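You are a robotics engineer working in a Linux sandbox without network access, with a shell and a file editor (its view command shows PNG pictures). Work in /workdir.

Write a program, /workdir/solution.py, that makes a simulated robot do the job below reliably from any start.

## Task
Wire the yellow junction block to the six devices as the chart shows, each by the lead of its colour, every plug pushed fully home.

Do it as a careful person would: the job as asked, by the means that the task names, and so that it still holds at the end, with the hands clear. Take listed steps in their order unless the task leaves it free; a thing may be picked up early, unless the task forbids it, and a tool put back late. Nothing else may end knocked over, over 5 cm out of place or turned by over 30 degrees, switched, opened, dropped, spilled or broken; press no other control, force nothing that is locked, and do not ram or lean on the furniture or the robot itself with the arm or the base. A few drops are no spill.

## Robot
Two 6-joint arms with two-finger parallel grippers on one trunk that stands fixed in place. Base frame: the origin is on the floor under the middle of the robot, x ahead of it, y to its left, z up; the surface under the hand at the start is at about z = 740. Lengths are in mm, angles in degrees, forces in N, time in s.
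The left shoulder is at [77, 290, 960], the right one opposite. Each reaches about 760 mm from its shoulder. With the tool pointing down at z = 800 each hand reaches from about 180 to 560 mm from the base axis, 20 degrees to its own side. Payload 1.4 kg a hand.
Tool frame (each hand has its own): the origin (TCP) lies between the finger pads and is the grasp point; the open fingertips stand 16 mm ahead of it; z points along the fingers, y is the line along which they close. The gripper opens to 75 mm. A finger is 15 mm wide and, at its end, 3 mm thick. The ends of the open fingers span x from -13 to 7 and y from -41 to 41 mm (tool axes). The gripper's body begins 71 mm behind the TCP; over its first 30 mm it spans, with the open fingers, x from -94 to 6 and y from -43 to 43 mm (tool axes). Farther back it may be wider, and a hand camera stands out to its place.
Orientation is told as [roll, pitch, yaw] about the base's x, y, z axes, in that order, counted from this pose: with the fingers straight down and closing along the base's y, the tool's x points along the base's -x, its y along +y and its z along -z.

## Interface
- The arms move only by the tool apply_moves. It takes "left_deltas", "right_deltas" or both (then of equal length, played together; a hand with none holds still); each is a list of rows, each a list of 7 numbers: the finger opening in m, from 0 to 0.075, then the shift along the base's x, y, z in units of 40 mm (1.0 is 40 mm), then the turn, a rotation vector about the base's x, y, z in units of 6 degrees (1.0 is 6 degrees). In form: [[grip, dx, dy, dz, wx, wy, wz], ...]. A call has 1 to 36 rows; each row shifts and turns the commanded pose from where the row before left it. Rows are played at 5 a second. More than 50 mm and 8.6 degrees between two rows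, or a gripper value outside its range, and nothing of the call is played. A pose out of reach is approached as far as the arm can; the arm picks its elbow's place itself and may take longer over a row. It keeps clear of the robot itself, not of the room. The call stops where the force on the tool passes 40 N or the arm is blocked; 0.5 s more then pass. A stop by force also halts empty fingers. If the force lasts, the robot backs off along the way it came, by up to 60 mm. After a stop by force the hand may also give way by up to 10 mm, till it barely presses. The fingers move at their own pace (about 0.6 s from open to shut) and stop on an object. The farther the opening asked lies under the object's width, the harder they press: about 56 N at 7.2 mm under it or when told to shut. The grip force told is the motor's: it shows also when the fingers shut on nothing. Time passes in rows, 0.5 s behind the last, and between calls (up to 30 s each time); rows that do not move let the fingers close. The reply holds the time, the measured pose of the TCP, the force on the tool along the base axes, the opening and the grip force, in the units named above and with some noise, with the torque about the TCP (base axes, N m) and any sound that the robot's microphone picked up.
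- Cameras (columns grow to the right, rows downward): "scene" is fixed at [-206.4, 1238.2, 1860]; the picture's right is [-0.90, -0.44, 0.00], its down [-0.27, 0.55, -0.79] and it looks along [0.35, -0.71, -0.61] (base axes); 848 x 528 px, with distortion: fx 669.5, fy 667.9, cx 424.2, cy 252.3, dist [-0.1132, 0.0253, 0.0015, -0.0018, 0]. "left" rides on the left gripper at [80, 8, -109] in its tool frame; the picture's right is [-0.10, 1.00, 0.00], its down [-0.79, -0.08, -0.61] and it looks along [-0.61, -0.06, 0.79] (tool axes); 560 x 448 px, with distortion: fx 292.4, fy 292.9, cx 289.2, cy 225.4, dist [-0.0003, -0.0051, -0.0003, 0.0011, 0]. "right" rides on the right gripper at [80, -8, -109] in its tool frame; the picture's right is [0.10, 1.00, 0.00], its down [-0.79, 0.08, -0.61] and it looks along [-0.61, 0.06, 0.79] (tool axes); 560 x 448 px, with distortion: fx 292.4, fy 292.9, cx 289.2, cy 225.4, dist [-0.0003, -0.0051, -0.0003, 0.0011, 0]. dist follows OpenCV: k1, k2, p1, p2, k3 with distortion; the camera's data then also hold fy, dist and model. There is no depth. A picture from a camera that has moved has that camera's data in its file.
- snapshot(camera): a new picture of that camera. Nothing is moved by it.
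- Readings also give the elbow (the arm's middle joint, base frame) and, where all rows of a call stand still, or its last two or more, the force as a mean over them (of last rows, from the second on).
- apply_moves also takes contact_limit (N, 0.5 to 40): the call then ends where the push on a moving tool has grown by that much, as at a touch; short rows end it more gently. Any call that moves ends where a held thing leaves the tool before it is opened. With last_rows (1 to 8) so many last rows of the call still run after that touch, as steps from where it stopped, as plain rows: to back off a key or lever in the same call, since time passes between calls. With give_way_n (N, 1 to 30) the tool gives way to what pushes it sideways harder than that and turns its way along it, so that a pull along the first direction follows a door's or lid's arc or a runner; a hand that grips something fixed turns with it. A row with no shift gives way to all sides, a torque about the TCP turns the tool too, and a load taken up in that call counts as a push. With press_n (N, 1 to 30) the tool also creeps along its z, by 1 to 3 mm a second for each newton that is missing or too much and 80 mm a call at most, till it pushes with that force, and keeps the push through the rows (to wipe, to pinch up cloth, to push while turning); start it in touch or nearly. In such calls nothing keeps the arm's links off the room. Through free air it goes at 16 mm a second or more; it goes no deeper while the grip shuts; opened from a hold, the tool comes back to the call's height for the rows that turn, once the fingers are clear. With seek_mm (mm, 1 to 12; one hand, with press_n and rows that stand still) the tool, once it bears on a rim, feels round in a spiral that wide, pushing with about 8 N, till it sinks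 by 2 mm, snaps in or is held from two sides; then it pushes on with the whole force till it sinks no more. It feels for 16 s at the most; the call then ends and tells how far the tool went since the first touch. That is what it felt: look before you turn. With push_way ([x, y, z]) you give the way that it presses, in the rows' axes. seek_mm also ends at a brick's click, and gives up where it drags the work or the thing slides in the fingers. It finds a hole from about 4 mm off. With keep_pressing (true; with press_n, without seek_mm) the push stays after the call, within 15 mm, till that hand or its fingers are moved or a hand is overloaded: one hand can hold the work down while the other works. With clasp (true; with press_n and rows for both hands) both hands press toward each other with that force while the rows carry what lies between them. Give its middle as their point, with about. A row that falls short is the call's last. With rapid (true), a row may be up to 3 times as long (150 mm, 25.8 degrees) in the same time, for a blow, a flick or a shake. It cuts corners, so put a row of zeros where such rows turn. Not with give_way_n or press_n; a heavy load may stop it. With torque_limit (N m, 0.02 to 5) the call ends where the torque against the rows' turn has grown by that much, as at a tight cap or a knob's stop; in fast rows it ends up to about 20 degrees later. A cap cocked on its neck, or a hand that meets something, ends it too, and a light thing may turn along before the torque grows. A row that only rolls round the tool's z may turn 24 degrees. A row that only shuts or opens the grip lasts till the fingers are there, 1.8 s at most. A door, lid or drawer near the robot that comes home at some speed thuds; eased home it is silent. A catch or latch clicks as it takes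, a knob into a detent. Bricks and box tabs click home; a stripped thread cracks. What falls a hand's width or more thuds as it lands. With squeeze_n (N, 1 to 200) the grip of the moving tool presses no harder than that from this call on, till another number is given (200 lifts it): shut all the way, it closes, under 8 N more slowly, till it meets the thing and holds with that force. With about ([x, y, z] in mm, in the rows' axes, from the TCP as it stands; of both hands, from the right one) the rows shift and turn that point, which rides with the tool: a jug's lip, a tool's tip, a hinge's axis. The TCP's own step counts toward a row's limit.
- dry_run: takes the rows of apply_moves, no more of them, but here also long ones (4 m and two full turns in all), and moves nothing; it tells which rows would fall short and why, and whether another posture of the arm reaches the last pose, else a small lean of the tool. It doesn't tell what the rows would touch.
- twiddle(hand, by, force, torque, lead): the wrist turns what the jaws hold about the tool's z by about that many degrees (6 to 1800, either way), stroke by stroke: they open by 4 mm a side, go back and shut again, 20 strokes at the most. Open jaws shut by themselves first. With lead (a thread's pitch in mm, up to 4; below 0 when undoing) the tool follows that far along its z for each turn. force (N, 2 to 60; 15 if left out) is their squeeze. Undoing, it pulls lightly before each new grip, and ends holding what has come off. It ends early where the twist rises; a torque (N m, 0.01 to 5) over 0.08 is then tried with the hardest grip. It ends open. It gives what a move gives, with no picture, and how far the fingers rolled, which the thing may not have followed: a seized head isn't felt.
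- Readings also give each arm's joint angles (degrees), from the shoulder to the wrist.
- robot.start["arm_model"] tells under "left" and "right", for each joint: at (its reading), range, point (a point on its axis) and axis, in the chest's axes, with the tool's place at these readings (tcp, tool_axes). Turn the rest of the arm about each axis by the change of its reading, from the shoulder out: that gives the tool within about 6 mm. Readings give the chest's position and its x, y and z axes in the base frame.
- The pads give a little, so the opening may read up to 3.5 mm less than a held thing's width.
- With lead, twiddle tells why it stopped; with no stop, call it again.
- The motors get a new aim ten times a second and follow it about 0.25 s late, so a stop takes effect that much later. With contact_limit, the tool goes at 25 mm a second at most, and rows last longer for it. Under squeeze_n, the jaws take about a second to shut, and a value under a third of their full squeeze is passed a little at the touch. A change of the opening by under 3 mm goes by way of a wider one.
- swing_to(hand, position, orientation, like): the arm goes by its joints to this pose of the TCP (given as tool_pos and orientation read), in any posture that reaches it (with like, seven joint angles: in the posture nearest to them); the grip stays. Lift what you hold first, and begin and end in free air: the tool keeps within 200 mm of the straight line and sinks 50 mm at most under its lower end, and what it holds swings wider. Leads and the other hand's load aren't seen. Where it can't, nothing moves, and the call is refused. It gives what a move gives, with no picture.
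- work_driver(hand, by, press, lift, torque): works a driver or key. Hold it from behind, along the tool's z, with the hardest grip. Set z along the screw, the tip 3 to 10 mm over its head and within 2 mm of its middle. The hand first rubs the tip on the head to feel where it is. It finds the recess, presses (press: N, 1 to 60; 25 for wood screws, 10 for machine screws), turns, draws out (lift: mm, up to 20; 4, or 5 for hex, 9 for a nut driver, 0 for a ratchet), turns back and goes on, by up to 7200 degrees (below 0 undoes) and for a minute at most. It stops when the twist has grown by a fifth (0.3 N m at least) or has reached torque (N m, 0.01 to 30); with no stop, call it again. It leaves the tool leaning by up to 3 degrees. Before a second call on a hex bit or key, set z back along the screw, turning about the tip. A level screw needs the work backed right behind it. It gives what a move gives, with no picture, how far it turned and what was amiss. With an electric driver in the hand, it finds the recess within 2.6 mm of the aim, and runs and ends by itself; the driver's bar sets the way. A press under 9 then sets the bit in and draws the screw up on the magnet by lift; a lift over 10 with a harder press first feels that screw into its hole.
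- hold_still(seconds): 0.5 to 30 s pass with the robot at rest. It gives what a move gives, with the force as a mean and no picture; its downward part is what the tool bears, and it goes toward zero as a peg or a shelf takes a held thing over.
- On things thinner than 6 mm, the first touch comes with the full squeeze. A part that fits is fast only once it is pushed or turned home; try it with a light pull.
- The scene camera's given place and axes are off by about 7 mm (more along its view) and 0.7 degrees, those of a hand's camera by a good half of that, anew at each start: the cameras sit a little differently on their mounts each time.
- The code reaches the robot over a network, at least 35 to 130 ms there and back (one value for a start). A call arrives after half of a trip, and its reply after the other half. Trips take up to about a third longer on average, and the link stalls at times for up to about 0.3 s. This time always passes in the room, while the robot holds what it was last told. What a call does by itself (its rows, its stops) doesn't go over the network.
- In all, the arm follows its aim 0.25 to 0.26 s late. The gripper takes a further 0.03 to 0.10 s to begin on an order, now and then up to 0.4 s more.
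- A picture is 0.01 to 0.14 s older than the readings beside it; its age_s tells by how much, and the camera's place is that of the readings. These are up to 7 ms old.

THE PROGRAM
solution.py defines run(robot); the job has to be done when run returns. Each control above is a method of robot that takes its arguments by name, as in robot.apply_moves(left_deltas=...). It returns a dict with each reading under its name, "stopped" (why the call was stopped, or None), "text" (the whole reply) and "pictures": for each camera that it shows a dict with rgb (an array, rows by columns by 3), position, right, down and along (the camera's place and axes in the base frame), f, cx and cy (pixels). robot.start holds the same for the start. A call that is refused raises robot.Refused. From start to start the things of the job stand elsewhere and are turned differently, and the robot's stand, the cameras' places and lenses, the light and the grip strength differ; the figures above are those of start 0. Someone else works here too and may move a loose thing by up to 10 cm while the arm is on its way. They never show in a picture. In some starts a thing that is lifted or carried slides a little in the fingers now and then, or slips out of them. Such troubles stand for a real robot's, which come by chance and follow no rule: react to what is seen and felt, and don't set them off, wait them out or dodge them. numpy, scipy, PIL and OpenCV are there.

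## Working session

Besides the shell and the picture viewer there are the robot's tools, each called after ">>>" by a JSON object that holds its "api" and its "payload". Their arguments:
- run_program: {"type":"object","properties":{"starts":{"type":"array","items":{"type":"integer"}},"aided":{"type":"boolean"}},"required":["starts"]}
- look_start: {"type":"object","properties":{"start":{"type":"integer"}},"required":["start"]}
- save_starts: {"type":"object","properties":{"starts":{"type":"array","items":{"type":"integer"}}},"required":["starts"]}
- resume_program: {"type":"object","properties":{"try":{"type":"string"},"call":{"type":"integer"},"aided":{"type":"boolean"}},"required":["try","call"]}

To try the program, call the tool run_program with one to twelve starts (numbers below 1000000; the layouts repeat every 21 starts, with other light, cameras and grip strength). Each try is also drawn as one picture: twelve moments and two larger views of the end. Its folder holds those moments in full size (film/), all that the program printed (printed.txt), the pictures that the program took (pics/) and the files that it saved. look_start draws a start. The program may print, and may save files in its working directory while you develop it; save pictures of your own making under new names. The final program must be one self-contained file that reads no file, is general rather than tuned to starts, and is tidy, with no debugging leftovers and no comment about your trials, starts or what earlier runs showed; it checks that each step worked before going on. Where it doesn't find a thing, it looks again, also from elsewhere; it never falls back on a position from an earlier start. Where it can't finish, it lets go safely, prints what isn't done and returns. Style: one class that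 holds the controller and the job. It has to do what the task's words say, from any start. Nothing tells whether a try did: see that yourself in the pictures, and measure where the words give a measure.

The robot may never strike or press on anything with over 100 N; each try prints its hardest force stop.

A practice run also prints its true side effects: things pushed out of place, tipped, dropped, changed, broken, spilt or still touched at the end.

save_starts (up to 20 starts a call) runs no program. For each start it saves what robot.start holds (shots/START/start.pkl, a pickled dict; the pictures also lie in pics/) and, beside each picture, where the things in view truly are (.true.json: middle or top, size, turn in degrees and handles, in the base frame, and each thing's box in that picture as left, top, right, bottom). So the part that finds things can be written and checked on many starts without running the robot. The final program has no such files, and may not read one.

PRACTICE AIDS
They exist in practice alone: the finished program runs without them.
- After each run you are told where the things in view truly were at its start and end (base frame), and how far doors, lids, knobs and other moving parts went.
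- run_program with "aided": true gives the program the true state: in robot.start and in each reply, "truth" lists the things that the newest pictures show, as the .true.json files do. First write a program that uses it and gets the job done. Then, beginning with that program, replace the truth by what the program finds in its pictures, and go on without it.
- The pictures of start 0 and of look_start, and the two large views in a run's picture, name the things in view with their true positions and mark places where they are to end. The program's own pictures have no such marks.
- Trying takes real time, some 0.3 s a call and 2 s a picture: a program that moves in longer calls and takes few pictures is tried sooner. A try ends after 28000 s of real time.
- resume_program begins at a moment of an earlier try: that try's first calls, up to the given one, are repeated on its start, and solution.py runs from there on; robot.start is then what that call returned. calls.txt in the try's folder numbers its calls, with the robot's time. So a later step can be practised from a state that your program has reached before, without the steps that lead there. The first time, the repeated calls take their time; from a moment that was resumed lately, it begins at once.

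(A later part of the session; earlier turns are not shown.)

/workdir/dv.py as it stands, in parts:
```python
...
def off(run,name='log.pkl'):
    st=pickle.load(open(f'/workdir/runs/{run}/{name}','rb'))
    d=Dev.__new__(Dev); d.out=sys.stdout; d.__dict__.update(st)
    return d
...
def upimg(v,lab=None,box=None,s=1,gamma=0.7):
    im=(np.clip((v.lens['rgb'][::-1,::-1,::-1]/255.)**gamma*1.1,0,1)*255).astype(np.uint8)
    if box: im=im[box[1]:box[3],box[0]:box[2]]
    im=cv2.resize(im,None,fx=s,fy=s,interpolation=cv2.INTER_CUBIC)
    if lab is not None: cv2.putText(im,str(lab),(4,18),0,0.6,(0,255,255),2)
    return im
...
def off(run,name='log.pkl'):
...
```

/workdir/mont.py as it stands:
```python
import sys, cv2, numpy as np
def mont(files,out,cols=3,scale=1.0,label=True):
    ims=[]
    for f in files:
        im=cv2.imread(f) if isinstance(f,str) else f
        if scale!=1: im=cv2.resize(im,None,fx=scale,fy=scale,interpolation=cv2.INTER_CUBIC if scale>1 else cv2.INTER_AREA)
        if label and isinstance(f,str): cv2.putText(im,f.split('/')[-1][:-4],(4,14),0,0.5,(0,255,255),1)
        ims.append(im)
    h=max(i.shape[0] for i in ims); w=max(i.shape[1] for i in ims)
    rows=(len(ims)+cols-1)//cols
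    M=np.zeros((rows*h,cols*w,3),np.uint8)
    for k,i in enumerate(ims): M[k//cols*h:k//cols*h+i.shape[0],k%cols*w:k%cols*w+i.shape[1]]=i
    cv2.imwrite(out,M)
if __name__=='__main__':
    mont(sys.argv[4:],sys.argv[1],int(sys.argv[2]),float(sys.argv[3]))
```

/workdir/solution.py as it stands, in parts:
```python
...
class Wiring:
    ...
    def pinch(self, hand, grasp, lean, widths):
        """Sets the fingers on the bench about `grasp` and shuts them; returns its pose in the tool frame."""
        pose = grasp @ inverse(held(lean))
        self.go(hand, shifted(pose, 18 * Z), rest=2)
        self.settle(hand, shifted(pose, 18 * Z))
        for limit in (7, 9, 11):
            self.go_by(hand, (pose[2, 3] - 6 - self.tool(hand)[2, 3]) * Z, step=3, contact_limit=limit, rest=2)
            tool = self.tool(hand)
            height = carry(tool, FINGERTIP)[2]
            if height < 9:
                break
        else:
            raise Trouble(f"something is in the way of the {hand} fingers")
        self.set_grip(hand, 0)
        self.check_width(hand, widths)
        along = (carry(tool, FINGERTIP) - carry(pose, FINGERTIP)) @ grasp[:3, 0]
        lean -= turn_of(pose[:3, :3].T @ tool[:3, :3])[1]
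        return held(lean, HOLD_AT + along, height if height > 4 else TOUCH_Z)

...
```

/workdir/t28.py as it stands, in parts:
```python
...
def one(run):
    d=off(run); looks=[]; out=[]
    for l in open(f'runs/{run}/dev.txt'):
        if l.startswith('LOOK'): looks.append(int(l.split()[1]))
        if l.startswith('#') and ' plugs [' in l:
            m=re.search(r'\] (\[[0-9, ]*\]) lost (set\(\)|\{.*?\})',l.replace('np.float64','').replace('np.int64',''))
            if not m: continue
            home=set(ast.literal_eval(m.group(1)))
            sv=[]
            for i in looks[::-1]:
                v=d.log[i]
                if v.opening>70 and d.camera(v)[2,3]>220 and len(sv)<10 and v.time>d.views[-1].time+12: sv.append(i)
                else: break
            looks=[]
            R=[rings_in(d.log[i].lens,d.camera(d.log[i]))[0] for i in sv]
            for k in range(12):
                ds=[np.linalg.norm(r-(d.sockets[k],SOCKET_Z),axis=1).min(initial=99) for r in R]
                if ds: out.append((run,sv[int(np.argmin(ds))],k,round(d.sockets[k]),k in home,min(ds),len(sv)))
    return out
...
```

>>> {"api": "resume_program", "payload": {"try": "029_start703", "call": 443, "aided": true}}

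```text
start 703: the program ran to its end; ended at 1127 s after 106 calls; force stops 1, the hardest at 40 N; side effects: none; picture: runs/030_start703/film.png
truly, at the start (base frame, mm): grey lead middle [310.0, 18.0, 744.0]; grey plug middle [443.0, -7.0, 747.0], turned -116.0 degrees; grey plug middle [415.0, -73.0, 747.0], turned -116.0 degrees; orange lead middle [346.0, 242.0, 743.0]; orange plug middle [479.0, 283.0, 747.0], turned -90.0 degrees; orange plug middle [478.0, 199.0, 747.0], turned -90.0 degrees; green lead middle [266.0, -354.0, 743.0]; green plug middle [381.0, -276.0, 747.0], turned -74.0 degrees; green plug middle [405.0, -357.0, 747.0], turned -74.0 degrees; purple lead middle [285.0, 364.0, 743.0]; purple plug middle [416.0, 406.0, 747.0], turned -90.0 degrees; purple plug middle [417.0, 322.0, 747.0], turned -90.0 degrees; black lead middle [339.0, 77.0, 744.0]; black plug middle [465.0, 141.0, 747.0], turned -77.0 degrees; black plug middle [471.0, 65.0, 747.0], turned -79.0 degrees; yellow lead middle [341.0, -120.0, 743.0]
truly, at the end (base frame, mm): grey lead middle [413.0, -20.0, 770.0]; grey plug middle [513.0, -166.0, 779.0], turned -91.0 degrees; grey plug middle [514.0, 119.0, 780.0], turned -89.0 degrees; orange lead middle [490.0, 258.0, 786.0]; orange plug middle [513.0, 369.0, 778.0], turned -125.0 degrees; orange plug middle [514.0, 83.0, 780.0], turned 87.0 degrees; green lead middle [396.0, 167.0, 759.0]; green plug middle [514.0, 292.0, 779.0], turned -89.0 degrees; green plug middle [514.0, 44.0, 780.0], turned -90.0 degrees; purple lead middle [415.0, 108.0, 760.0]; purple plug middle [514.0, 7.0, 780.0], turned -92.0 degrees; purple plug middle [514.0, 215.0, 779.0], turned -89.0 degrees; black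 lead middle [409.0, -189.0, 777.0]; black plug middle [514.0, -33.0, 779.0], turned 90.0 degrees; black plug middle [514.0, -320.0, 780.0], turned -90.0 degrees; yellow lead middle [397.0, -165.0, 772.0]
```

```bash
cd /workdir && cp solution_final_v2.py solution.py; grep -E "^#|^LOOK|^station" runs/030_start703/dev.txt | grep -v width | sed 's/np.float64//g; s/contact_limit/cl/' | cut -c1-190
```

```text
# 1007.6 chart ['grey', 'orange', 'green', 'purple', 'black', 'yellow'] [-191.  344.  268.  191. -345. -268.] [0.97 0.98 0.98 0.93 0.96 0.96] 0.25
station [528.2  19.5 739.4] -0.32 sag [ 0.    0.27 -0.03  0.12  0.45  0.  ] sockets [  95.    57.    19.   -19.   -57.   -95.   267.5  190.8 -268.2 -191.2 -345.4  344.4]
# 1007.6 ODD start [('gre', [513, -166, 779], -91, 92), ('gre', [513, 293, 779], -90, 94)]
# 1025.4 ODD 14 {} w26.2 F[-2.3, 1.8, 0.6] [('gre', [513, -166, 779], -91, 92), ('gre', [513, 293, 779], -90, 94)]
# 1028.0 ODD 10 {'cl': 9} w26.2 F[-1.4, 0.5, 1.3] [('gre', [513, -166, 779], -91, 92), ('gre', [513, 293, 779], -90, 94)]
# 1029.2 ODD 3 {} w26.2 F[-0.8, 0.2, 0.8] [('gre', [513, -166, 779], -91, 92), ('gre', [513, 293, 779], -90, 94)]
# 1030.2 ODD 1 {} w12.4 F[0.1, -0.3, 1.2] [('gre', [513, -166, 779], -91, 92), ('gre', [513, 293, 779], -90, 94)]
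# 1034.0 ODD 16 {} w12.4 F[0.1, -1.0, 2.9] [('gre', [513, -166, 779], -91, 92), ('gre', [513, 293, 779], -90, 94)]
# 1034.0 push home 1 0.5 False
# 1035.0 ODD 1 {} w26.5 F[-1.0, 0.6, 0.0] [('gre', [513, -166, 779], -91, 92), ('gre', [513, 293, 779], -90, 94)]
# 1036.5 ODD 4 {} w26.5 F[0.4, 0.2, -0.6] [('gre', [513, -166, 779], -91, 92), ('gre', [513, 293, 779], -90, 94)]
# 1038.3 ODD 6 {} w26.5 F[-2.5, 0.6, -0.1] [('gre', [513, -166, 779], -91, 92), ('gre', [513, 293, 779], -90, 94)]
# 1040.9 ODD 10 {'cl': 9} w26.5 F[-1.7, 1.0, 0.5] [('gre', [513, -166, 779], -91, 92), ('gre', [513, 293, 779], -90, 94)]
# 1042.2 ODD 3 {} w26.5 F[1.2, -0.3, 0.9] [('gre', [513, -166, 779], -91, 92), ('gre', [513, 293, 779], -90, 94)]
# 1043.2 ODD 1 {} w12.7 F[3.5, -1.3, 0.7] [('gre', [513, -166, 779], -91, 92), ('gre', [513, 293, 779], -90, 94)]
# 1047.0 ODD 16 {} w12.7 F[0.6, -1.3, -2.5] [('gre', [513, -166, 779], -91, 92), ('gre', [513, 293, 779], -90, 94)]
# 1047.0 push home 0 0.2 False
# 1048.0 ODD 1 {} w25.7 F[-1.1, 0.8, -0.3] [('gre', [513, -166, 779], -91, 92), ('gre', [513, 293, 779], -90, 94)]
# 1049.6 ODD 4 {} w25.7 F[3.8, -2.4, -1.1] [('gre', [513, -166, 779], -91, 92), ('gre', [513, 293, 779], -90, 94)]
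# 1051.8 ODD 8 {} w25.7 F[-1.1, 0.2, 1.3] [('gre', [513, -166, 779], -91, 92), ('gre', [513, 293, 779], -90, 94)]
# 1054.5 ODD 10 {'cl': 9} w25.7 F[-2.2, 1.1, 1.1] [('gre', [513, -166, 779], -91, 92), ('gre', [513, 293, 779], -90, 94)]
# 1055.7 ODD 3 {} w25.7 F[-2.2, 0.1, 0.6] [('gre', [513, -166, 779], -91, 92), ('gre', [513, 293, 779], -90, 94)]
# 1056.8 ODD 1 {} w12.4 F[0.2, 0.9, 0.7] [('gre', [513, -166, 779], -91, 92), ('gre', [513, 293, 779], -90, 94)]
# 1060.6 ODD 16 {} w12.4 F[-3.5, 2.4, 1.9] [('gre', [513, -166, 779], -91, 92), ('gre', [513, 293, 779], -90, 94)]
# 1060.6 push home 7 0.4 False
# 1061.4 ODD 1 {} w26.5 F[2.6, -0.6, 0.5] [('gre', [513, -166, 779], -91, 92), ('gre', [513, 293, 779], -90, 94)]
# 1062.8 ODD 4 {} w26.5 F[0.4, -1.1, -1.4] [('gre', [513, -166, 779], -91, 92), ('gre', [513, 293, 779], -90, 94)]
# 1064.8 ODD 7 {} w26.5 F[-2.7, -0.3, 0.7] [('gre', [513, -166, 779], -91, 92), ('gre', [513, 293, 779], -90, 94)]
# 1067.4 ODD 10 {'cl': 9} w26.5 F[-1.9, 0.2, 0.5] [('gre', [513, -166, 779], -91, 92), ('gre', [513, 293, 779], -90, 94)]
# 1068.6 ODD 3 {} w26.5 F[0.6, -0.3, 0.0] [('gre', [513, -166, 779], -91, 92), ('gre', [513, 293, 779], -90, 94)]
# 1069.8 ODD 1 {} w12.4 F[1.1, -0.3, 0.7] [('gre', [513, -166, 779], -91, 92), ('gre', [513, 292, 778], -89, 94)]
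# 1073.7 ODD 16 {} w12.4 F[-0.3, 0.6, -0.5] [('gre', [513, -166, 779], -91, 92)]
# 1073.7 push home 6 0.5 False
# 1079.3 ODD 1 {} w26.5 F[-2.2, 0.7, 0.1] [('gre', [513, -166, 779], -91, 92)]
# 1080.7 ODD 4 {} w26.5 F[-3.5, 0.3, -0.9] [('gre', [513, -166, 779], -91, 92)]
# 1082.7 ODD 7 {} w26.5 F[-3.0, 0.1, 0.0] [('gre', [513, -166, 779], -91, 92)]
# 1085.3 ODD 10 {'cl': 9} w26.2 F[-4.9, -0.1, 6.2] [('gre', [513, -166, 779], -91, 92), ('ora', [513, 370, 777], 100, 99)]
# 1086.5 ODD 3 {} w26.2 F[-3.8, -0.4, 5.4] [('gre', [513, -166, 779], -91, 92), ('ora', [513, 370, 776], 101, 99)]
# 1087.7 ODD 3 {} w26.5 F[-4.9, -1.1, 4.5] [('gre', [513, -166, 779], -91, 92), ('ora', [513, 370, 776], 102, 100)]
# 1088.8 ODD 1 {} w12.7 F[-2.1, -1.2, 1.0] [('gre', [513, -166, 779], -91, 92), ('ora', [513, 369, 777], -136, 98)]
# 1092.7 ODD 16 {} w12.7 F[-1.1, -1.0, 1.3] [('gre', [513, -166, 779], -91, 92), ('ora', [513, 369, 777], -141, 99)]
# 1092.7 push home 11 0.5 False
# 1094.1 ODD 1 {} w25.9 F[-0.1, -0.1, 0.9] [('gre', [513, -166, 779], -91, 92), ('ora', [513, 369, 777], -142, 98)]
# 1095.5 ODD 4 {} w25.7 F[0.4, 0.2, -1.3] [('gre', [513, -166, 779], -91, 92), ('ora', [513, 369, 778], -125, 95)]
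# 1097.9 ODD 9 {} w74.5 F[1.2, 0.3, -0.5] [('gre', [513, -166, 779], -91, 92), ('ora', [513, 369, 778], -125, 95)]
# 1099.1 ODD 3 {} w75.1 F[-2.0, -0.1, -0.7] [('gre', [513, -166, 779], -91, 92), ('ora', [513, 369, 778], -125, 95)]
LOOK 0 left top -60 60 115 5
LOOK 1 left top -50 60 110 15
LOOK 2 left top -90 60 90 25
LOOK 3 left top -60 270 115 5
LOOK 4 left top -50 270 110 15
LOOK 5 left top -90 270 90 25
LOOK 6 right top -60 60 115 5
LOOK 7 right top -50 60 110 15
LOOK 8 right top -90 60 90 25
LOOK 9 right top -60 270 115 5
LOOK 10 right top -50 270 110 15
LOOK 11 right top -90 270 90 25
# 1127.2 ODD end [('gre', [513, -166, 779], -91, 92), ('ora', [513, 369, 778], -125, 95)]
```

```bash
cd /workdir; md5sum solution.py; grep -A30 "push home 11" runs/030_start703/dev.txt | grep -v ODD | tail -n +4 | cut -c1-170; grep -i "force" runs/030_start703/dev.txt | cut -c1-260; cat > t30.py <<'EOF'
from dv import *
d=off('030_start703')
mont([upimg(d.log[i],d.log[i].tag,box=(0,110,560,360)) for i in (0,1,2,3,4,5,9,10,11)],'tmp/a.png',3)
EOF
python3 t30.py
```

```text
5f2f5496f20e9865747bac2562eb4da8  solution.py
  t 1097.9 l n 9 {} tcp [-196.5  301.2  245.7] lag [-3.4 -1.7 -0.1] F [1.2, 0.3, -0.5] w 74.5 0.0  stops so far: 1, the hardest at 40 N
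  t 1099.1 r n 3 {} tcp [-196.4 -340.7  245.4] lag [0.1 0.1 0.2] F [-2.0, -0.1, -0.7] w 75.1 0.0  stops so far: 1, the hardest at 40 N
  t 1102.3 l n 13 {} tcp [-61.4  59.8 115.1] lag [ 1.4  0.2 -0. ] F [-3.7, 1.7, -0.5] w 74.5 0.1  stops so far: 1, the hardest at 40 N
LOOK 0 left top -60 60 115 5
  t 1103.7 l n 4 {} tcp [-49.5  59.8 109.2] lag [-0.4  0.2  0.8] F [2.4, -0.6, -0.1] w 74.5 0.2  stops so far: 1, the hardest at 40 N
LOOK 1 left top -50 60 110 15
  t 1105.1 l n 4 {} tcp [-88.6  59.2  88.8] lag [-1.4  0.8  1.2] F [0.3, -1.8, 0.2] w 74.5 0.1  stops so far: 1, the hardest at 40 N
LOOK 2 left top -90 60 90 25
  t 1107.8 l n 10 {} tcp [-60.3 269.8 117.2] lag [ 0.3  0.2 -2.2] F [-2.8, 0.3, 0.5] w 74.5 0.0  stops so far: 1, the hardest at 40 N
LOOK 3 left top -60 270 115 5
  t 1109.2 l n 4 {} tcp [-50.6 269.6 110.3] lag [ 0.6  0.4 -0.3] F [2.3, 0.3, -0.3] w 74.5 0.1  stops so far: 1, the hardest at 40 N
LOOK 4 left top -50 270 110 15
  t 1110.6 l n 4 {} tcp [-89.6 270.5  90.5] lag [-0.4 -0.5 -0.5] F [2.7, 0.2, -0.1] w 74.5 0.0  stops so far: 1, the hardest at 40 N
LOOK 5 left top -90 270 90 25
  t 1113.0 l n 9 {} tcp [-199.3  299.9  245.1] lag [-0.7 -0.5  0.5] F [-2.1, -0.4, -1.4] w 74.5 0.1  stops so far: 1, the hardest at 40 N
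  t 1116.3 r n 14 {} tcp [-59.3 -58.4 116.8] lag [-0.7 -1.6 -1.9] F [-4.5, -2.6, -1.1] w 75.1 0.1  stops so far: 1, the hardest at 40 N
LOOK 6 right top -60 60 115 5
  t 1117.9 r n 4 {} tcp [-51.9 -60.3 109.5] lag [1.9 0.3 0.5] F [4.7, 2.4, 0.1] w 75.1 0.0  stops so far: 1, the hardest at 40 N
LOOK 7 right top -50 60 110 15
  t 1119.3 r n 4 {} tcp [-89.9 -58.4  90.1] lag [-0.1 -1.6 -0. ] F [1.1, 2.0, -0.2] w 75.1 0.1  stops so far: 1, the hardest at 40 N
LOOK 8 right top -90 60 90 25
  t 1122.0 r n 10 {} tcp [ -59.1 -270.7  114.3] lag [-0.9  0.7  0.7] F [-2.0, -0.6, 1.6] w 75.1 0.2  stops so far: 1, the hardest at 40 N
LOOK 9 right top -60 270 115 5
  t 1123.4 r n 4 {} tcp [ -50.4 -270.4  108.3] lag [0.3 0.4 1.7] F [1.9, 0.4, -0.6] w 75.1 0.0  stops so far: 1, the hardest at 40 N
  t 1088.8 l n 1 {} tcp [-33.7 343.4  49.9] lag [0. 0. 0.] F [-2.1, -1.2, 1.0] w 12.7 47.7 stopped in row 1 (left hand): the force on the tool passed its limit at 40 N (the readings are from after the  stops so far: 1, the hardest at 40 N
```

View /workdir/tmp/a.png

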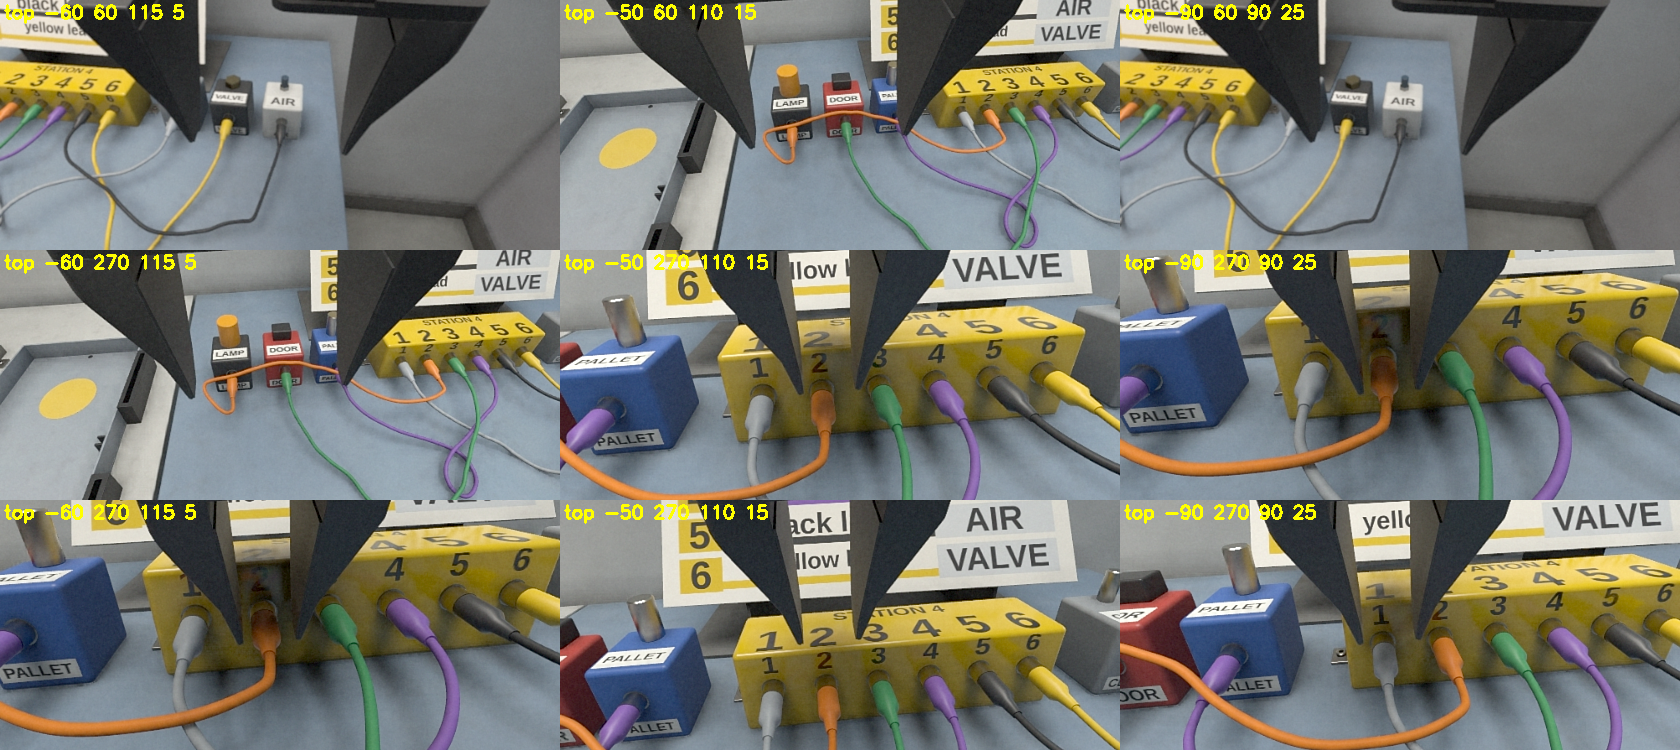

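```bash
cd /workdir && md5sum solution.py solution_final_v2.py && wc -l src/*.py && ls
```

```text
5f2f5496f20e9865747bac2562eb4da8  solution.py
5f2f5496f20e9865747bac2562eb4da8  solution_final_v2.py
  275 src/a_head.py
  282 src/b_plug.py
   63 src/b_zchart.py
  332 src/c_ctrl.py
  563 src/d_job.py
   87 src/dev.py
 1602 total
__pycache__
build.sh
devbase.py
dv.py
e1.py
e2.py
e3.py
ed.py
endview.py
exp.py
exp_pullout.py
exp_stress.py
final.py
geo.py
kinfit.py
lg.sh
lib.py
m1.py
m2.py
mont.py
pics
runs
sfm.py
sfmuse.py
sh.py
shots
solution.py
solution_final_v1.py
solution_final_v2.py
src
src_v1
src_v2
src_v3
src_v4
src_v5
start0
t1.py
t10.py
t11.py
t12.py
t13.py
t14.py
t15.py
t16.py
t17.py
t18.py
t19.py
t2.py
t20.py
t21.py
t22.py
t23.py
t24.py
t25.py
t26.py
t27.py
t28.py
t29.py
t3.py
t30.py
t4.py
t5.py
t6.py
t7.py
t8.py
t9.py
tmp
vis.py
```

```bash
cd /workdir && cat src/d_job.py
```

```text
    # ------------------------------------------------------------ looking at the bench

    def sight(self, hand):
        view = self.look(hand)
        return sight_of(view.lens, self.camera(view), self.hidden(view))

    def ends(self, colour):
        return [socket for socket, wanted in self.wanted.items() if wanted == colour]

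    def missing(self, colour):
        return [socket for socket in self.ends(colour) if socket not in self.home]

    def survey(self, thorough):
        """The loose plugs, seen from above. Also checks the filled sockets; both hands end parked."""
        self.sights = []
        places = [(-190, 130, 170, 18)] + thorough * [(-210, 90, 230, -3), (-210, 350, 230, -3), (-170, 340, 170, 18)]
        for hand in sorted(SIDE, key=lambda hand: self.tool(hand)[2, 3]):
            for x, y, z, lean in places:
                if self.visit(hand, tool_pose((x, SIDE[hand] * y, z), lean)):
                    self.sights.append(self.sight(hand))
            self.park(hand)
        self.sights += [self.sight(hand) for hand in SIDE]
        self.home = {socket for socket in self.pushed if self.shows_stub(socket)}
        colours = [colour for colour in COLOURS if self.missing(colour)]
        found = distinct([plug for sight in self.sights
                          for plug in find_plugs(sight, (-170, sight.camera[1, 3]), 240, colours)
                          if plug.match > 0.75 and middle_of(plug.pose)[0] < -22 and is_solid(self.sights, plug)])
        plugs = []
        for colour in colours:
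            plugs += [plug for plug in found if plug.colour == colour][:len(self.missing(colour))]
        for plug in plugs:
            plug.obstruction = obstruction(self.sights, plug.pose, plug.colour)
        return plugs

    def shows_stub(self, socket):
        """Whether the nearest pictures show a cable leaving a socket."""
        nearest = sorted(self.sights, key=lambda sight: abs(sight.camera[1, 3] - self.sockets[socket]))[:3]
        points = (self.socket(socket) + grid(np.array([-56, -3, 0]), 1.5 * Y, 2 * X, 5, 8)
                  + np.array([-3, 0, 3])[:, None, None, None] * Z)
        return occupied(nearest, points, "any").max((0, 2)).mean() > 0.4

    def shows_hole(self, socket):
        """Whether a socket looks empty in one of the pictures. A plug's collar can look the same."""
        y = self.sockets[socket]
        rings = np.vstack([rings_in(sight.lens, sight.camera, y + 25, y - 25)[0] for sight in self.sights])
        return (np.linalg.norm(rings - (y, SOCKET_Z), axis=1) < 5).any()

    def crowding(self, spots, colour):
        """How much lies on the bench about each spot, the lead of this colour aside."""
        corner, cell = np.array([-340.0, -460, 5]), 4
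        points = grid(corner, cell * Y, cell * X, 240, 90)
        total, weight = 0.003, 0.01
        for sight in self.sights:
            others = np.clip(sight.solid - cv2.dilate(sight.shares[colour], np.ones((5, 5), np.uint8)), 0, 1)
            shown = seen_at(sight, np.where(sight.on_bench, others, np.nan), points)
            near = np.isfinite(shown) * np.exp(-np.abs(points[..., 1] - sight.camera[1, 3]) / 100)
            total, weight = total + np.nan_to_num(shown) * near, weight + near
        crowd = cv2.GaussianBlur((total / weight).astype(np.float32), (0, 0), 18 / cell)
        return np.nan_to_num(sample(crowd, (spots[None, :, ::-1] - corner[1::-1]) / cell)[0], nan=1)

    # ------------------------------------------------------------ what the arms can do

    def can_reach(self, hand, pose):
        """Whether the joints reach a pose, with the camera clear of the trunk."""
        camera = self.station @ pose @ self.mount(hand)
        return (camera[0, 3] > 205 or pose[2, 3] > 150) and self.posture(hand, pose, 4) is not None

    def overhang(self, sockets, plug):
        """Whether plugs in these sockets keep the fingers from a lying plug."""
        stubs = np.reshape([self.socket(k) - np.outer((10, 25, 42), X) for k in sockets], (-1, 3))
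        x, y, _ = carry(inverse(plug), stubs).T
        return ((-55 < x) & (x < 6) & (np.abs(y) < 31)).any()

    def can_take(self, hand, plug, lean=LEAN):
        """Whether the hand gets down to a plug, clear of the boxes and of the plugs in them."""
        pose = plug @ inverse(held(lean))
        corners = carry(pose, np.vstack([finger_corners(AJAR, side) for side in (1, -1)]))
        edges = corners + np.linspace(0, 1, 8)[:, None, None, None] * (corners[:, None] - corners)
        if ((edges[..., 0] > -3) & (edges[..., 2] < BOX_TOP)).any():
            return False
        return (not self.overhang(self.home, plug)
                and all(self.can_reach(hand, shifted(pose, height * Z)) for height in (0, 110)))

    def grasp_of(self, hand, plug):
        """The plug's pose as the fingers will leave it, for they may come a little askew; or None."""
        return next((pose for pose in (turned(plug, angle) for angle in (0, 10, -10, 20, -20))
                     if self.can_take(hand, pose)), None)

    def can_plug(self, hand, socket):
        return all(self.can_reach(hand, frame(place=self.socket(socket) + off) @ inverse(held(LEAN)))
                   for off in (5 * X, 40 * Z - 60 * X))

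    def handy(self, spot, socket, headings):
        """The share of `headings` at which a plug on `spot` can be taken straight to a socket."""
        return max((np.mean([self.can_take(hand, lying(spot, yaw)) for yaw in headings])
                    for hand in self.pluggers[socket]), default=0)

    def aloft(self, hand, x, y, z, early=0):
        """Pose for a hanging lead: the higher the hand, the more its fingers point up and away."""
        rise = ramp(z, 100, HOIST_Z)
        bearing = heading(carry(self.station, (x, y, z)) - self.arms[hand].model.points[0])
        return tool_pose((x, y, z), LEAN + 85 * rise + early * (1 - rise), min(0.5, 1.5 * rise) * bearing)

    def way_up(self, hand):
        """Poses that hoist a lead. The plug is soon tilted up, so that cables slide off its tail."""
        x, y = self.tool(hand)[:2, 3]
        way = [shifted(self.tool(hand), 25 * Z)]
        for height in (115, 200, 400, HOIST_Z):
            poses = [self.aloft(hand, (x - 130) / 2, y, height, early) for early in (35, 20, 0)]
            way.append(next((pose for pose in poses if self.can_reach(hand, pose)), poses[-1]))
        return way

    def way_down(self, hand, spot, socket):
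        """Poses that lay a hanging lead's lower plug on `spot`, pointing ahead, and end near a socket."""
        x, y = spot
        span = self.sockets[socket] - y
        return [self.aloft(hand, *place) for place in (
            (x + 35, y, HOIST_Z), (x + 35, y, 490), (x - 20, y, 420), (x - 55, y + 0.3 * span, 300),
            (-150, y + 0.8 * span, 170))]

    # ------------------------------------------------------------ handling a lead

    def holding(self, hand):
        return self.arms[hand].grip == 0 and self.reply[hand + "_width"] > 1

    def check_hold(self, hand):
        if not self.holding(hand):
            raise Trouble(f"the lead has slipped out of the {hand} hand")

    def check_width(self, hand, widths):
        self.note('width', self.reply[hand + "_width"])
        if not widths[0] < self.reply[hand + "_width"] < widths[1]:
            self.set_grip(hand, AJAR)
            raise Trouble(f"the {hand} fingers did not get a clean hold")

    def pinch(self, hand, grasp, lean, widths):
        """Sets the fingers on the bench about `grasp` and shuts them; returns its pose in the tool frame."""
        pose = grasp @ inverse(held(lean))
        self.go(hand, shifted(pose, 18 * Z), rest=2)
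        self.settle(hand, shifted(pose, 18 * Z))
        for limit in (7, 9, 11):
            self.go_by(hand, (pose[2, 3] - 6 - self.tool(hand)[2, 3]) * Z, step=3, contact_limit=limit, rest=2)
            tool = self.tool(hand)
            height = carry(tool, FINGERTIP)[2]
            self.note('touch', 'height', height.round(1))
            if height < 9:
                break
        else:
            raise Trouble(f"something is in the way of the {hand} fingers")
        self.set_grip(hand, 0)
        self.check_width(hand, widths)
        along = (carry(tool, FINGERTIP) - carry(pose, FINGERTIP)) @ grasp[:3, 0]
        lean -= turn_of(pose[:3, :3].T @ tool[:3, :3])[1]
        return held(lean, HOLD_AT + along, height if height > 4 else TOUCH_Z)

    def hover(self, job):
        """Brings the fingers over their place and looks again."""
        pose = job.grasp @ inverse(held(job.lean))
        self.go(job.hand, shifted(pose, 110 * Z), shifted(pose, CARRY_Z * Z), grip=AJAR, rest=2)
        return self.sight(job.hand)

    def take_plug(self, job):
        def distance(pose):
            return np.linalg.norm(middle_of(pose) - middle_of(job.plug))

        plugs = find_plugs(self.hover(job), middle_of(job.plug), 40, [job.colour], may_tilt=True)
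        seen = min((plug.pose for plug in plugs if plug.match > 0.75 and plug.pose[:3, 0] @ job.plug[:3, 0] > 0.8),
                   key=distance, default=None)
        if seen is None or distance(seen) > 20:
            raise Trouble(f"the {job.colour} plug is not where it was seen")
        yaw = heading(seen[:3, 0])
        plug = lying(seen[:3, 3] - 20 * level(yaw), yaw)
        tilt = np.interp(np.degrees(np.arcsin(-seen[2, 0])), *TILT_SCALE)
        self.note('tilt', tilt.round(1))
        return tilted(self.pinch(job.hand, plug @ inverse(job.plug) @ job.grasp, job.lean, PLUG_WIDTHS), tilt)

    def take_cable(self, job):
        points = carry(job.grasp, grid(np.array([-28, -8, 3 - PLUG_RADIUS]), Y, X, 17, 16))
        across = occupied([self.hover(job)], points, job.colour).mean(0)
        if across.max() < 0.5:
            raise Trouble(f"the {job.colour} lead has moved")
        grasp = job.grasp @ frame(place=np.average(np.arange(-8, 9), weights=across ** 2) * Y)
        return self.pinch(job.hand, grasp, job.lean, (1, PLUG_WIDTHS[1]))

    def grip_in_socket(self, hand, socket):
        """Shuts the fingers on the plug in a socket; returns its pose in the tool frame."""
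        hold = held(LEAN)
        pose = frame(place=self.socket(socket) + SEAT * X) @ inverse(hold)
        self.go(hand, shifted(pose, (-40, 0, 90)), shifted(pose, (-10, 0, 30)), grip=AJAR, rest=1)
        self.move(hand, pose, step=4, contact_limit=9, rest=2)
        if np.linalg.norm(gap(self.tool(hand), pose)[0]) > 6:
            raise Trouble(f"something is in the way of the {hand} fingers")
        self.settle(hand, pose)
        self.set_grip(hand, 0)
        if self.reply[hand + "_width"] < PLUG_WIDTHS[0]:
            self.pushed.remove(socket)
            raise Trouble(f"one {self.wanted[socket]} plug has come out of its socket")
        self.check_width(hand, PLUG_WIDTHS)
        return hold

    def take_from_socket(self, job):
        hold = self.grip_in_socket(job.hand, job.source)
        self.pull_out(job.hand, hold, self.socket(job.source))
        self.pushed.remove(job.source)
        self.home.remove(job.source)
        return hold

    def draw(self, hand, *poses):
        """Moves what the hand holds gently; gives up where it is caught twice."""
        for _ in range(2):
            corners = np.array([pose[:3, 3] for pose in (self.tool(hand), *poses)])
            cut_short = self.move(hand, *poses, step=20, contact_limit=10)
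            self.check_hold(hand)
            if not cut_short:
                return
            self.note('caught', cut_short)
            away = np.linalg.norm(corners - self.tool(hand)[:3, 3], axis=1)
            legs = np.diff(corners, axis=0)
            leg = (away[:-1] + away[1:] - np.linalg.norm(legs, axis=1)).argmin()
            self.go_by(hand, -legs[leg] * min(30, away[leg]) / max(1, np.linalg.norm(legs[leg])), step=15)
            poses = poses[leg:]
        raise Trouble(f"the lead in the {hand} hand is caught")

    def hoist(self, hand, way_down):
        """Draws the held lead out from under the others, and lays it on top of them."""
        *way_up, top = self.way_up(hand)
        self.draw(hand, *way_up, top)
        count = 14 + int(np.linalg.norm(gap(top, way_down[0])[0]) / 30)
        shares = (1 - np.cos(np.linspace(0, np.pi, count)[1:])) / 2
        self.go(hand, *(between(top, way_down[0], share) for share in shares), step=48, rest=6)
        self.go(hand, *way_down[1:3], step=12)
        self.go(hand, *way_down[3:], step=20)
        self.check_hold(hand)

    def carry_to(self, hand, hold, goal):
        """Carries what the hand holds over the leads to above `goal`, clear of the boxes."""
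        start, end = (shifted(pose, (min(0, -60 - pose[0, 3]), 0, max(0, CARRY_Z - pose[2, 3])))
                      for pose in (self.tool(hand) @ hold, goal))
        turn = heading(end[:3, 0]) - heading(start[:3, 0])
        halfway = frame(spin(-turn / 2 * Z) @ end[:3, :3], (start[:3, 3] + end[:3, 3]) / 2)
        way = [start, end] if abs(turn) < 150 else [start, halfway, end]
        self.draw(hand, *(pose @ inverse(hold) for pose in way))

    def put_down(self, job, hold):
        """Lays what the hand holds on a good place; if it is caught on the way, where it is."""
        hand = job.hand
        with suppress(Trouble):
            self.carry_to(hand, hold, self.resting_place(job))
        above = self.tool(hand) @ hold
        pose = lying(middle_of(above), heading(above[:3, 0])) @ inverse(hold)
        self.move(hand, shifted(pose, 18 * Z), step=15)
        self.move(hand, pose, step=4, contact_limit=7)
        self.let_go(hand)

    def let_go(self, hand):
        self.set_grip(hand, max(AJAR, self.arms[hand].grip))
        tool = self.tool(hand)
        back = shifted(tool, -40 * tool[:3, 2])
        way = back, shifted(back, max(0, 120 - back[2, 3]) * Z)
        self.move(hand, *(pose for pose in way if self.posture(hand, pose) is not None))

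    # ------------------------------------------------------------ plugging in

    def socket_seen(self, hand, hold, socket):
        """Brings the held plug before a socket; returns where the hand's camera sees that."""
        centre = self.socket(socket)
        points = grid(centre + (0, 12, 12), -Y / 4, -Z / 4, 97, 97)
        self.go(hand, frame(place=centre - 50 * X) @ inverse(hold), step=15)
        for off in (-34 * X, (-36, 4 * SIDE[hand], -6)):
            self.go(hand, frame(place=centre + off) @ inverse(hold), step=15, rest=2)
            view = self.look(hand)
            hole = find_hole(sample(view.rgb, project(view.lens, self.camera(view), points)), 4, 6)
            self.note('socket', socket, [] if hole is None else [(-hole).round(1).tolist()])
            if hole is not None:
                return centre - np.r_[0, hole]
        return centre

    def press(self, hand, hold, place, forces, trail=STILL):
        """Pushes the held plug at `place` along x with one force after the other; returns how deep it reads."""
        aims = [self.aim_for(hand, frame(place=place) @ inverse(hold), hold[:3, 3], force) for force in forces]
< truncated lines 282-292 >
...ess(hand, hold, place, [-12, *PUSH, *EASE_OFF])
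        self.let_go(hand)
        raise Trouble(f"the plug in the {hand} hand is stuck")

    def bears_pull(self, hand, hold, place, trail):
        depth = self.press(hand, hold, place, LIGHT_PULL, trail)
        self.note('pulled', depth.round(1))
        return depth > -14 and "pop" not in self.heard

    def rock(self, hand, hold, place, trail):
        """Tilts a wedged plug to and fro while pushing; returns the hold at which it snaps home, or None."""
        for tilt in ROCKING:
            rocked = tilted(hold, tilt)
            if self.posture(hand, frame(place=place) @ inverse(rocked)) is not None:
                self.press(hand, rocked, place, PUSH[-3:] if tilt else PUSH, trail)
                if "snap" in self.heard:
                    return rocked
        self.press(hand, hold, place, EASE_OFF, trail)
        return None

    def push(self, hand, hold, place):
        """Pushes the held plug in at `place`. It is in if it snaps and bears a light pull."""
        near = frame(place=place - (PIN + 4) * X) @ inverse(hold)
        self.go(hand, near, step=8, rest=2)
        self.settle(hand, near)
        self.check_hold(hand)
        trail = gap(self.aim_for(hand, near), self.arms[hand].aim)[0]
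        self.follow(hand, [shifted(self.aim_for(hand, frame(place=place) @ inverse(hold)), trail)], step=5)
        heard = self.heard
        self.press(hand, hold, place, PUSH, trail)
        seated = hold if "snap" in heard + self.heard else None
        self.note('push', place[1:].round(1), seated is not None)
        if seated is None and self.bears_pull(hand, hold, place, trail):
            seated = self.rock(hand, hold, place, trail)
            self.note('push rocked', seated is not None and turn_of(hold[:3, :3].T @ seated[:3, :3]).round())
        if seated is not None and self.bears_pull(hand, seated, place, trail):
            self.press(hand, seated, place, [-1, *PUSH[:-1], *EASE_OFF], trail)
            return True
        self.pull_out(hand, hold, place)
        return False

    def plug_in(self, hand, hold, socket):
        """Plugs in what the hand holds; a pin that misses the hole is tried a little aside."""
        self.carry_to(hand, hold, frame(place=self.socket(socket)))
        self.check(hand, hold, self.wanted[socket], 'carried')
        centre = self.socket_seen(hand, hold, socket) + DROOP * Z
        self.pushed.add(socket)
        if not any(self.push(hand, hold, centre + 2.5 * shift) for shift in (STILL, Z, -Z, Y, -Y)):
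            self.pushed.remove(socket)
            self.tries.append(("plug", self.socket(socket)))
            raise Trouble(f"the {self.wanted[socket]} plug did not go in")
        self.let_go(hand)

    def press_home(self, hand, socket):
        """Takes a plug squarely and presses it, for a tug at its lead may have drawn it back unheard.

        It is fully home once it neither snaps nor goes any deeper.
        """
        hold = self.grip_in_socket(hand, socket)
        place = self.socket(socket) + SEAT * X
        trail = gap(self.aim_for(hand, frame(place=place) @ inverse(hold)), self.arms[hand].aim)[0]
        before = (self.tool(hand) @ hold)[0, 3]
        advance = self.press(hand, hold, place, PUSH + EASE_OFF, trail) - before
        self.note('push home', socket, advance.round(1), 'snap' in self.heard)
        if advance < 2 and "snap" not in self.heard:
            self.firm.add(socket)
        self.let_go(hand)

    # ------------------------------------------------------------ choosing what to do

    def tried(self, what, place):
        """How often something has been tried near a place."""
        return sum(own == what and np.linalg.norm(spot[:2] - place[:2]) < 25 for own, spot in self.tries)

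    def landing(self, hand, colour):
        """The socket for the held plug and the way down that leave the other plug best placed; or None."""
        choices = []
        for first, second in permutations(self.ends(colour)):
            if hand in self.pluggers[first]:
                outward = np.sign(self.sockets[second] - self.sockets[first])
                spots = np.array([(x, self.sockets[first] + outward * apart)
                                  for x in (-90, -110, -130) for apart in range(90, 300, 10)])
                costs = (5 * self.crowding(spots, colour) + np.abs(spots[:, 1] - self.sockets[second]) / 1200
                         - spots[:, 0] / 1000 + [0.3 * self.tried(("lay", colour), spot) for spot in spots])
                choices += [(cost, first, second, outward, spot) for cost, spot in zip(costs, spots)]
        best = None
        for cost, first, second, outward, spot in sorted(choices, key=lambda choice: choice[0]):
            if best and cost > best.cost:
                break
            way = self.way_down(hand, spot, first)
            if all(self.can_reach(hand, pose) for pose in way):
                cost += 2 * (1 - self.handy(spot + (10, 0), second, (0, 25 * outward, 45 * outward)))
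                if best is None or cost < best.cost:
                    best = SimpleNamespace(cost=cost, socket=first, spot=spot, way=way)
        return best

    def resting_place(self, job):
        """A clear place for what the hand holds, from which it is easily taken to its socket."""
        sockets = self.missing(job.colour)
        anchors = [self.socket(socket)[:2] for socket in self.ends(job.colour) if socket not in sockets]
        nearest = min(sockets, key=lambda socket: abs(self.sockets[socket] - self.tool(job.hand)[1, 3]))
        spots = np.array([(x, y) for x in range(-160, -60, 20) for y in range(-360, 400, 20)], float)
        costs = (5 * self.crowding(spots, job.colour) + [0.3 * self.tried(("lay", job.colour), spot) for spot in spots]
                 + np.linalg.norm(spots - (-90, self.sockets[nearest]), axis=1) / 400)
        choices = [(cost + abs(yaw) / 60, spot, yaw) for cost, spot in zip(costs, spots) for yaw in range(-90, 91, 30)
                   if all(np.linalg.norm(spot - anchor) < CABLE - 80 for anchor in anchors)]
        best, least = job.grasp, np.inf
        for cost, spot, yaw in sorted(choices, key=lambda choice: choice[0]):
            if cost > least:
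                break
            if self.can_take(job.hand, lying(spot, yaw), job.lean):
                cost += 2 * (1 - max(self.handy(spot, socket, (yaw - 35, yaw, yaw + 35)) for socket in sockets))
                if cost < least:
                    best, least = lying(spot, yaw), cost
        self.tries.append((("lay", job.colour), middle_of(best)))
        return best

    def hindrance(self, plugs):
        """For each loose lead: how much more the later ones get buried, at best, if it is the next."""
        def cover(colour, plug):
            loop = loop_between(*(self.sockets[k] for k in self.ends(colour)))
            body = carry(plug.pose, np.outer((-45, -30, -15, 0), X))[:, None, :2]
            return max(self.overhang(self.ends(colour), plug.pose),
                       0.8 * np.exp(-(np.linalg.norm(loop - body, axis=2).min() / 25) ** 2))

        colours = list({plug.colour: None for plug in plugs if len(self.missing(plug.colour)) == 2})
        free = np.array([[1 - cover(colour, plug) for plug in plugs] for colour in colours])
        now = np.array([1 - max(self.overhang(self.home, plug.pose), 0.7 * min(1, plug.obstruction)) for plug in plugs])
        least = {}
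        for order in permutations(range(len(colours))) if colours else ():
            cost = 0.0
            for place, k in enumerate(order[1:], 1):
                buried = 1 - (now * free[list(order[:place])].prod(0))[[plug.colour == colours[k] for plug in plugs]]
                cost += 0.1 * buried.sum() + buried.prod() + 2 * buried.prod() ** 4
            least[colours[order[0]]] = min(cost, least.get(colours[order[0]], cost))
        return {colour: cost - min(least.values()) for colour, cost in least.items()}

    def job(self, take, colour, hand, grasp, cost, landing=None, **details):
        """One step: take hold, hoist the lead if there is a landing, then plug in if there is a socket, else lay down.

        A half-wired lead comes first, and what has failed before gets dearer.
        """
        cost += (self.tried(("take", colour), middle_of(grasp)) - 5 * (len(self.missing(colour)) == 1)
                 - SIDE[hand] * grasp[1, 3] / 5000 + (landing.cost if landing else 0))
        details = {"lean": LEAN, "socket": landing and landing.socket, "rescue": True, **details}
        if details["socket"] is not None:
            cost += self.tried("plug", self.socket(details["socket"]))
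        return SimpleNamespace(take=take, colour=colour, hand=hand, grasp=grasp, cost=cost, landing=landing, **details)

    def plug_jobs(self, plugs, landing):
        """Steps that take a lying plug to its socket, or only to a better place."""
        for plug, hand in product(plugs, SIDE):
            colour, sockets = plug.colour, self.missing(plug.colour)
            job = partial(self.job, self.take_plug, colour, hand, plug=plug.pose)
            grasp = self.grasp_of(hand, plug.pose)
            steep = grasp is None
            grasp, lack = between_plugs(plug.pose if steep else grasp, plugs)
            cost = 3 * plug.obstruction + lack / 3
            if steep:
                if self.can_take(hand, grasp, STEEP):
                    yield job(grasp, cost + 2.4, lean=STEEP)
            elif len(sockets) == 1 and hand in self.pluggers[sockets[0]]:
                yield job(grasp, cost, socket=sockets[0], rescue=False)
            elif len(sockets) == 2 and landing(hand, colour):
                yield job(grasp, cost, landing(hand, colour), rescue=False)
            else:
                yield job(grasp, cost + 2.2)

    def socket_jobs(self, landing):
        """Steps that pull the plug of a half-wired lead out again, to hoist the lead anew."""
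        for socket in self.home:
            colour = self.wanted[socket]
            for hand in self.pluggers[socket]:
                if self.missing(colour) and landing(hand, colour):
                    yield self.job(self.take_from_socket, colour, hand, frame(place=self.socket(socket)), 2.0,
                                   landing(hand, colour), source=socket)

    def cable_jobs(self, landing):
        """Steps that take a loose lead by its cable and lay it out anew."""
        for colour in COLOURS:
            for piece in cable_pieces(self.sights, colour) if len(self.missing(colour)) == 2 else ():
                for hand in SIDE:
                    lean = next((lean for lean in (LEAN, STEEP) if self.can_take(hand, piece, lean)), None)
                    if lean:
                        cost = RESCUE + 3 * obstruction(self.sights, piece, colour) + 3 * (not landing(hand, colour))
                        yield self.job(self.take_cable, colour, hand, piece, cost, landing(hand, colour),
                                       lean=lean, socket=None)

    def next_job(self, plugs):
        def cost(job):
            return job.cost + hindrance.get(job.colour, 0)

        hindrance, landing = self.hindrance(plugs), lru_cache(None)(self.landing)
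        jobs = [*self.plug_jobs(plugs, landing), *self.socket_jobs(landing)]
        if all(cost(job) > RESCUE for job in jobs):
            jobs += self.cable_jobs(landing)
        return min(jobs, key=cost, default=None)

    # ------------------------------------------------------------ the job

    def carry_out(self, job):
        self.firm.clear()
        hold = job.take(job)
        try:
            if job.landing:
                self.tries.append((("lay", job.colour), job.landing.spot))
                self.hoist(job.hand, job.landing.way)
            if job.socket is not None:
                self.plug_in(job.hand, hold, job.socket)
        finally:
            if self.holding(job.hand):
                self.put_down(job, hold)

    def attempt(self, hand, step, *arguments):
        """Whether a step works; if it doesn't, the hand lets go."""
        try:
            step(*arguments)
            return True
        except Trouble as trouble:
            print(f"Trying again: {trouble}.")
            self.note('TROUBLE', trouble)
            self.let_go(hand)
            return False

    def press_all(self, sockets):
        for hand in SIDE:
            for socket in sorted(sockets, key=lambda socket: self.sockets[socket]):
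                if hand == max(self.pluggers[socket], key=lambda own: SIDE[own] * self.sockets[socket]):
                    self.attempt(hand, self.press_home, hand, socket)
            self.park(hand)

    def wire(self):
        """Looks, does the best step, and looks again, until every plug is pressed home and seen in its socket.

        A wired socket that looks empty is pressed at once, for the fingers feel whether its plug is there.
        """
        thorough, presses = False, Counter()
        for _ in range(70):
            plugs = self.survey(thorough)
            self.note('plugs', [(p.colour, middle_of(p.pose)[:2].round().tolist(), round(heading(p.pose[:3, 0])), round(p.match, 2), round(p.obstruction, 2)) for p in plugs], sorted(self.home), 'lost', self.pushed - self.home, 'doubt', self.home - self.firm)
            loose = len(self.wanted) - len(self.home)
            job = self.next_job(plugs)
            thorough = not thorough and loose > 0 and (job is None or job.rescue and len(plugs) < loose)
            if thorough:
                continue
            due = ([k for k in self.home if presses[k] < 2 and self.shows_hole(k)]
                   or [k for k in self.home - self.firm if presses[k] < 4 and job is None])
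            if due:
                self.note('== press', due)
                presses.update(due)
                self.press_all(due)
            elif job is None:
                break
            else:
                self.note('== job', job.take.__name__[5:], job.colour, middle_of(job.grasp)[:2].round(), job.hand[0], job.socket, round(float(job.cost), 1), job.landing and job.landing.spot.round())
                presses.clear()
                worked = self.attempt(job.hand, self.carry_out, job)
                self.tries += [(("take", job.colour), middle_of(job.grasp))] * (job.rescue + (not worked))
        self.note('== end')

    def work(self):
        try:
            self.prepare()
            self.wire()
        except Trouble as trouble:
            print(f"Stopped: {trouble}.")
            for hand in SIDE:
                with suppress(Trouble):
                    self.let_go(hand)
                    self.park(hand)
        undone = [colour for colour in COLOURS if not self.wanted or set(self.ends(colour)) - (self.home & self.firm)]
        print(f"Not done: the {', '.join(undone)} lead(s)." if undone else "All six leads are plugged in.")
```

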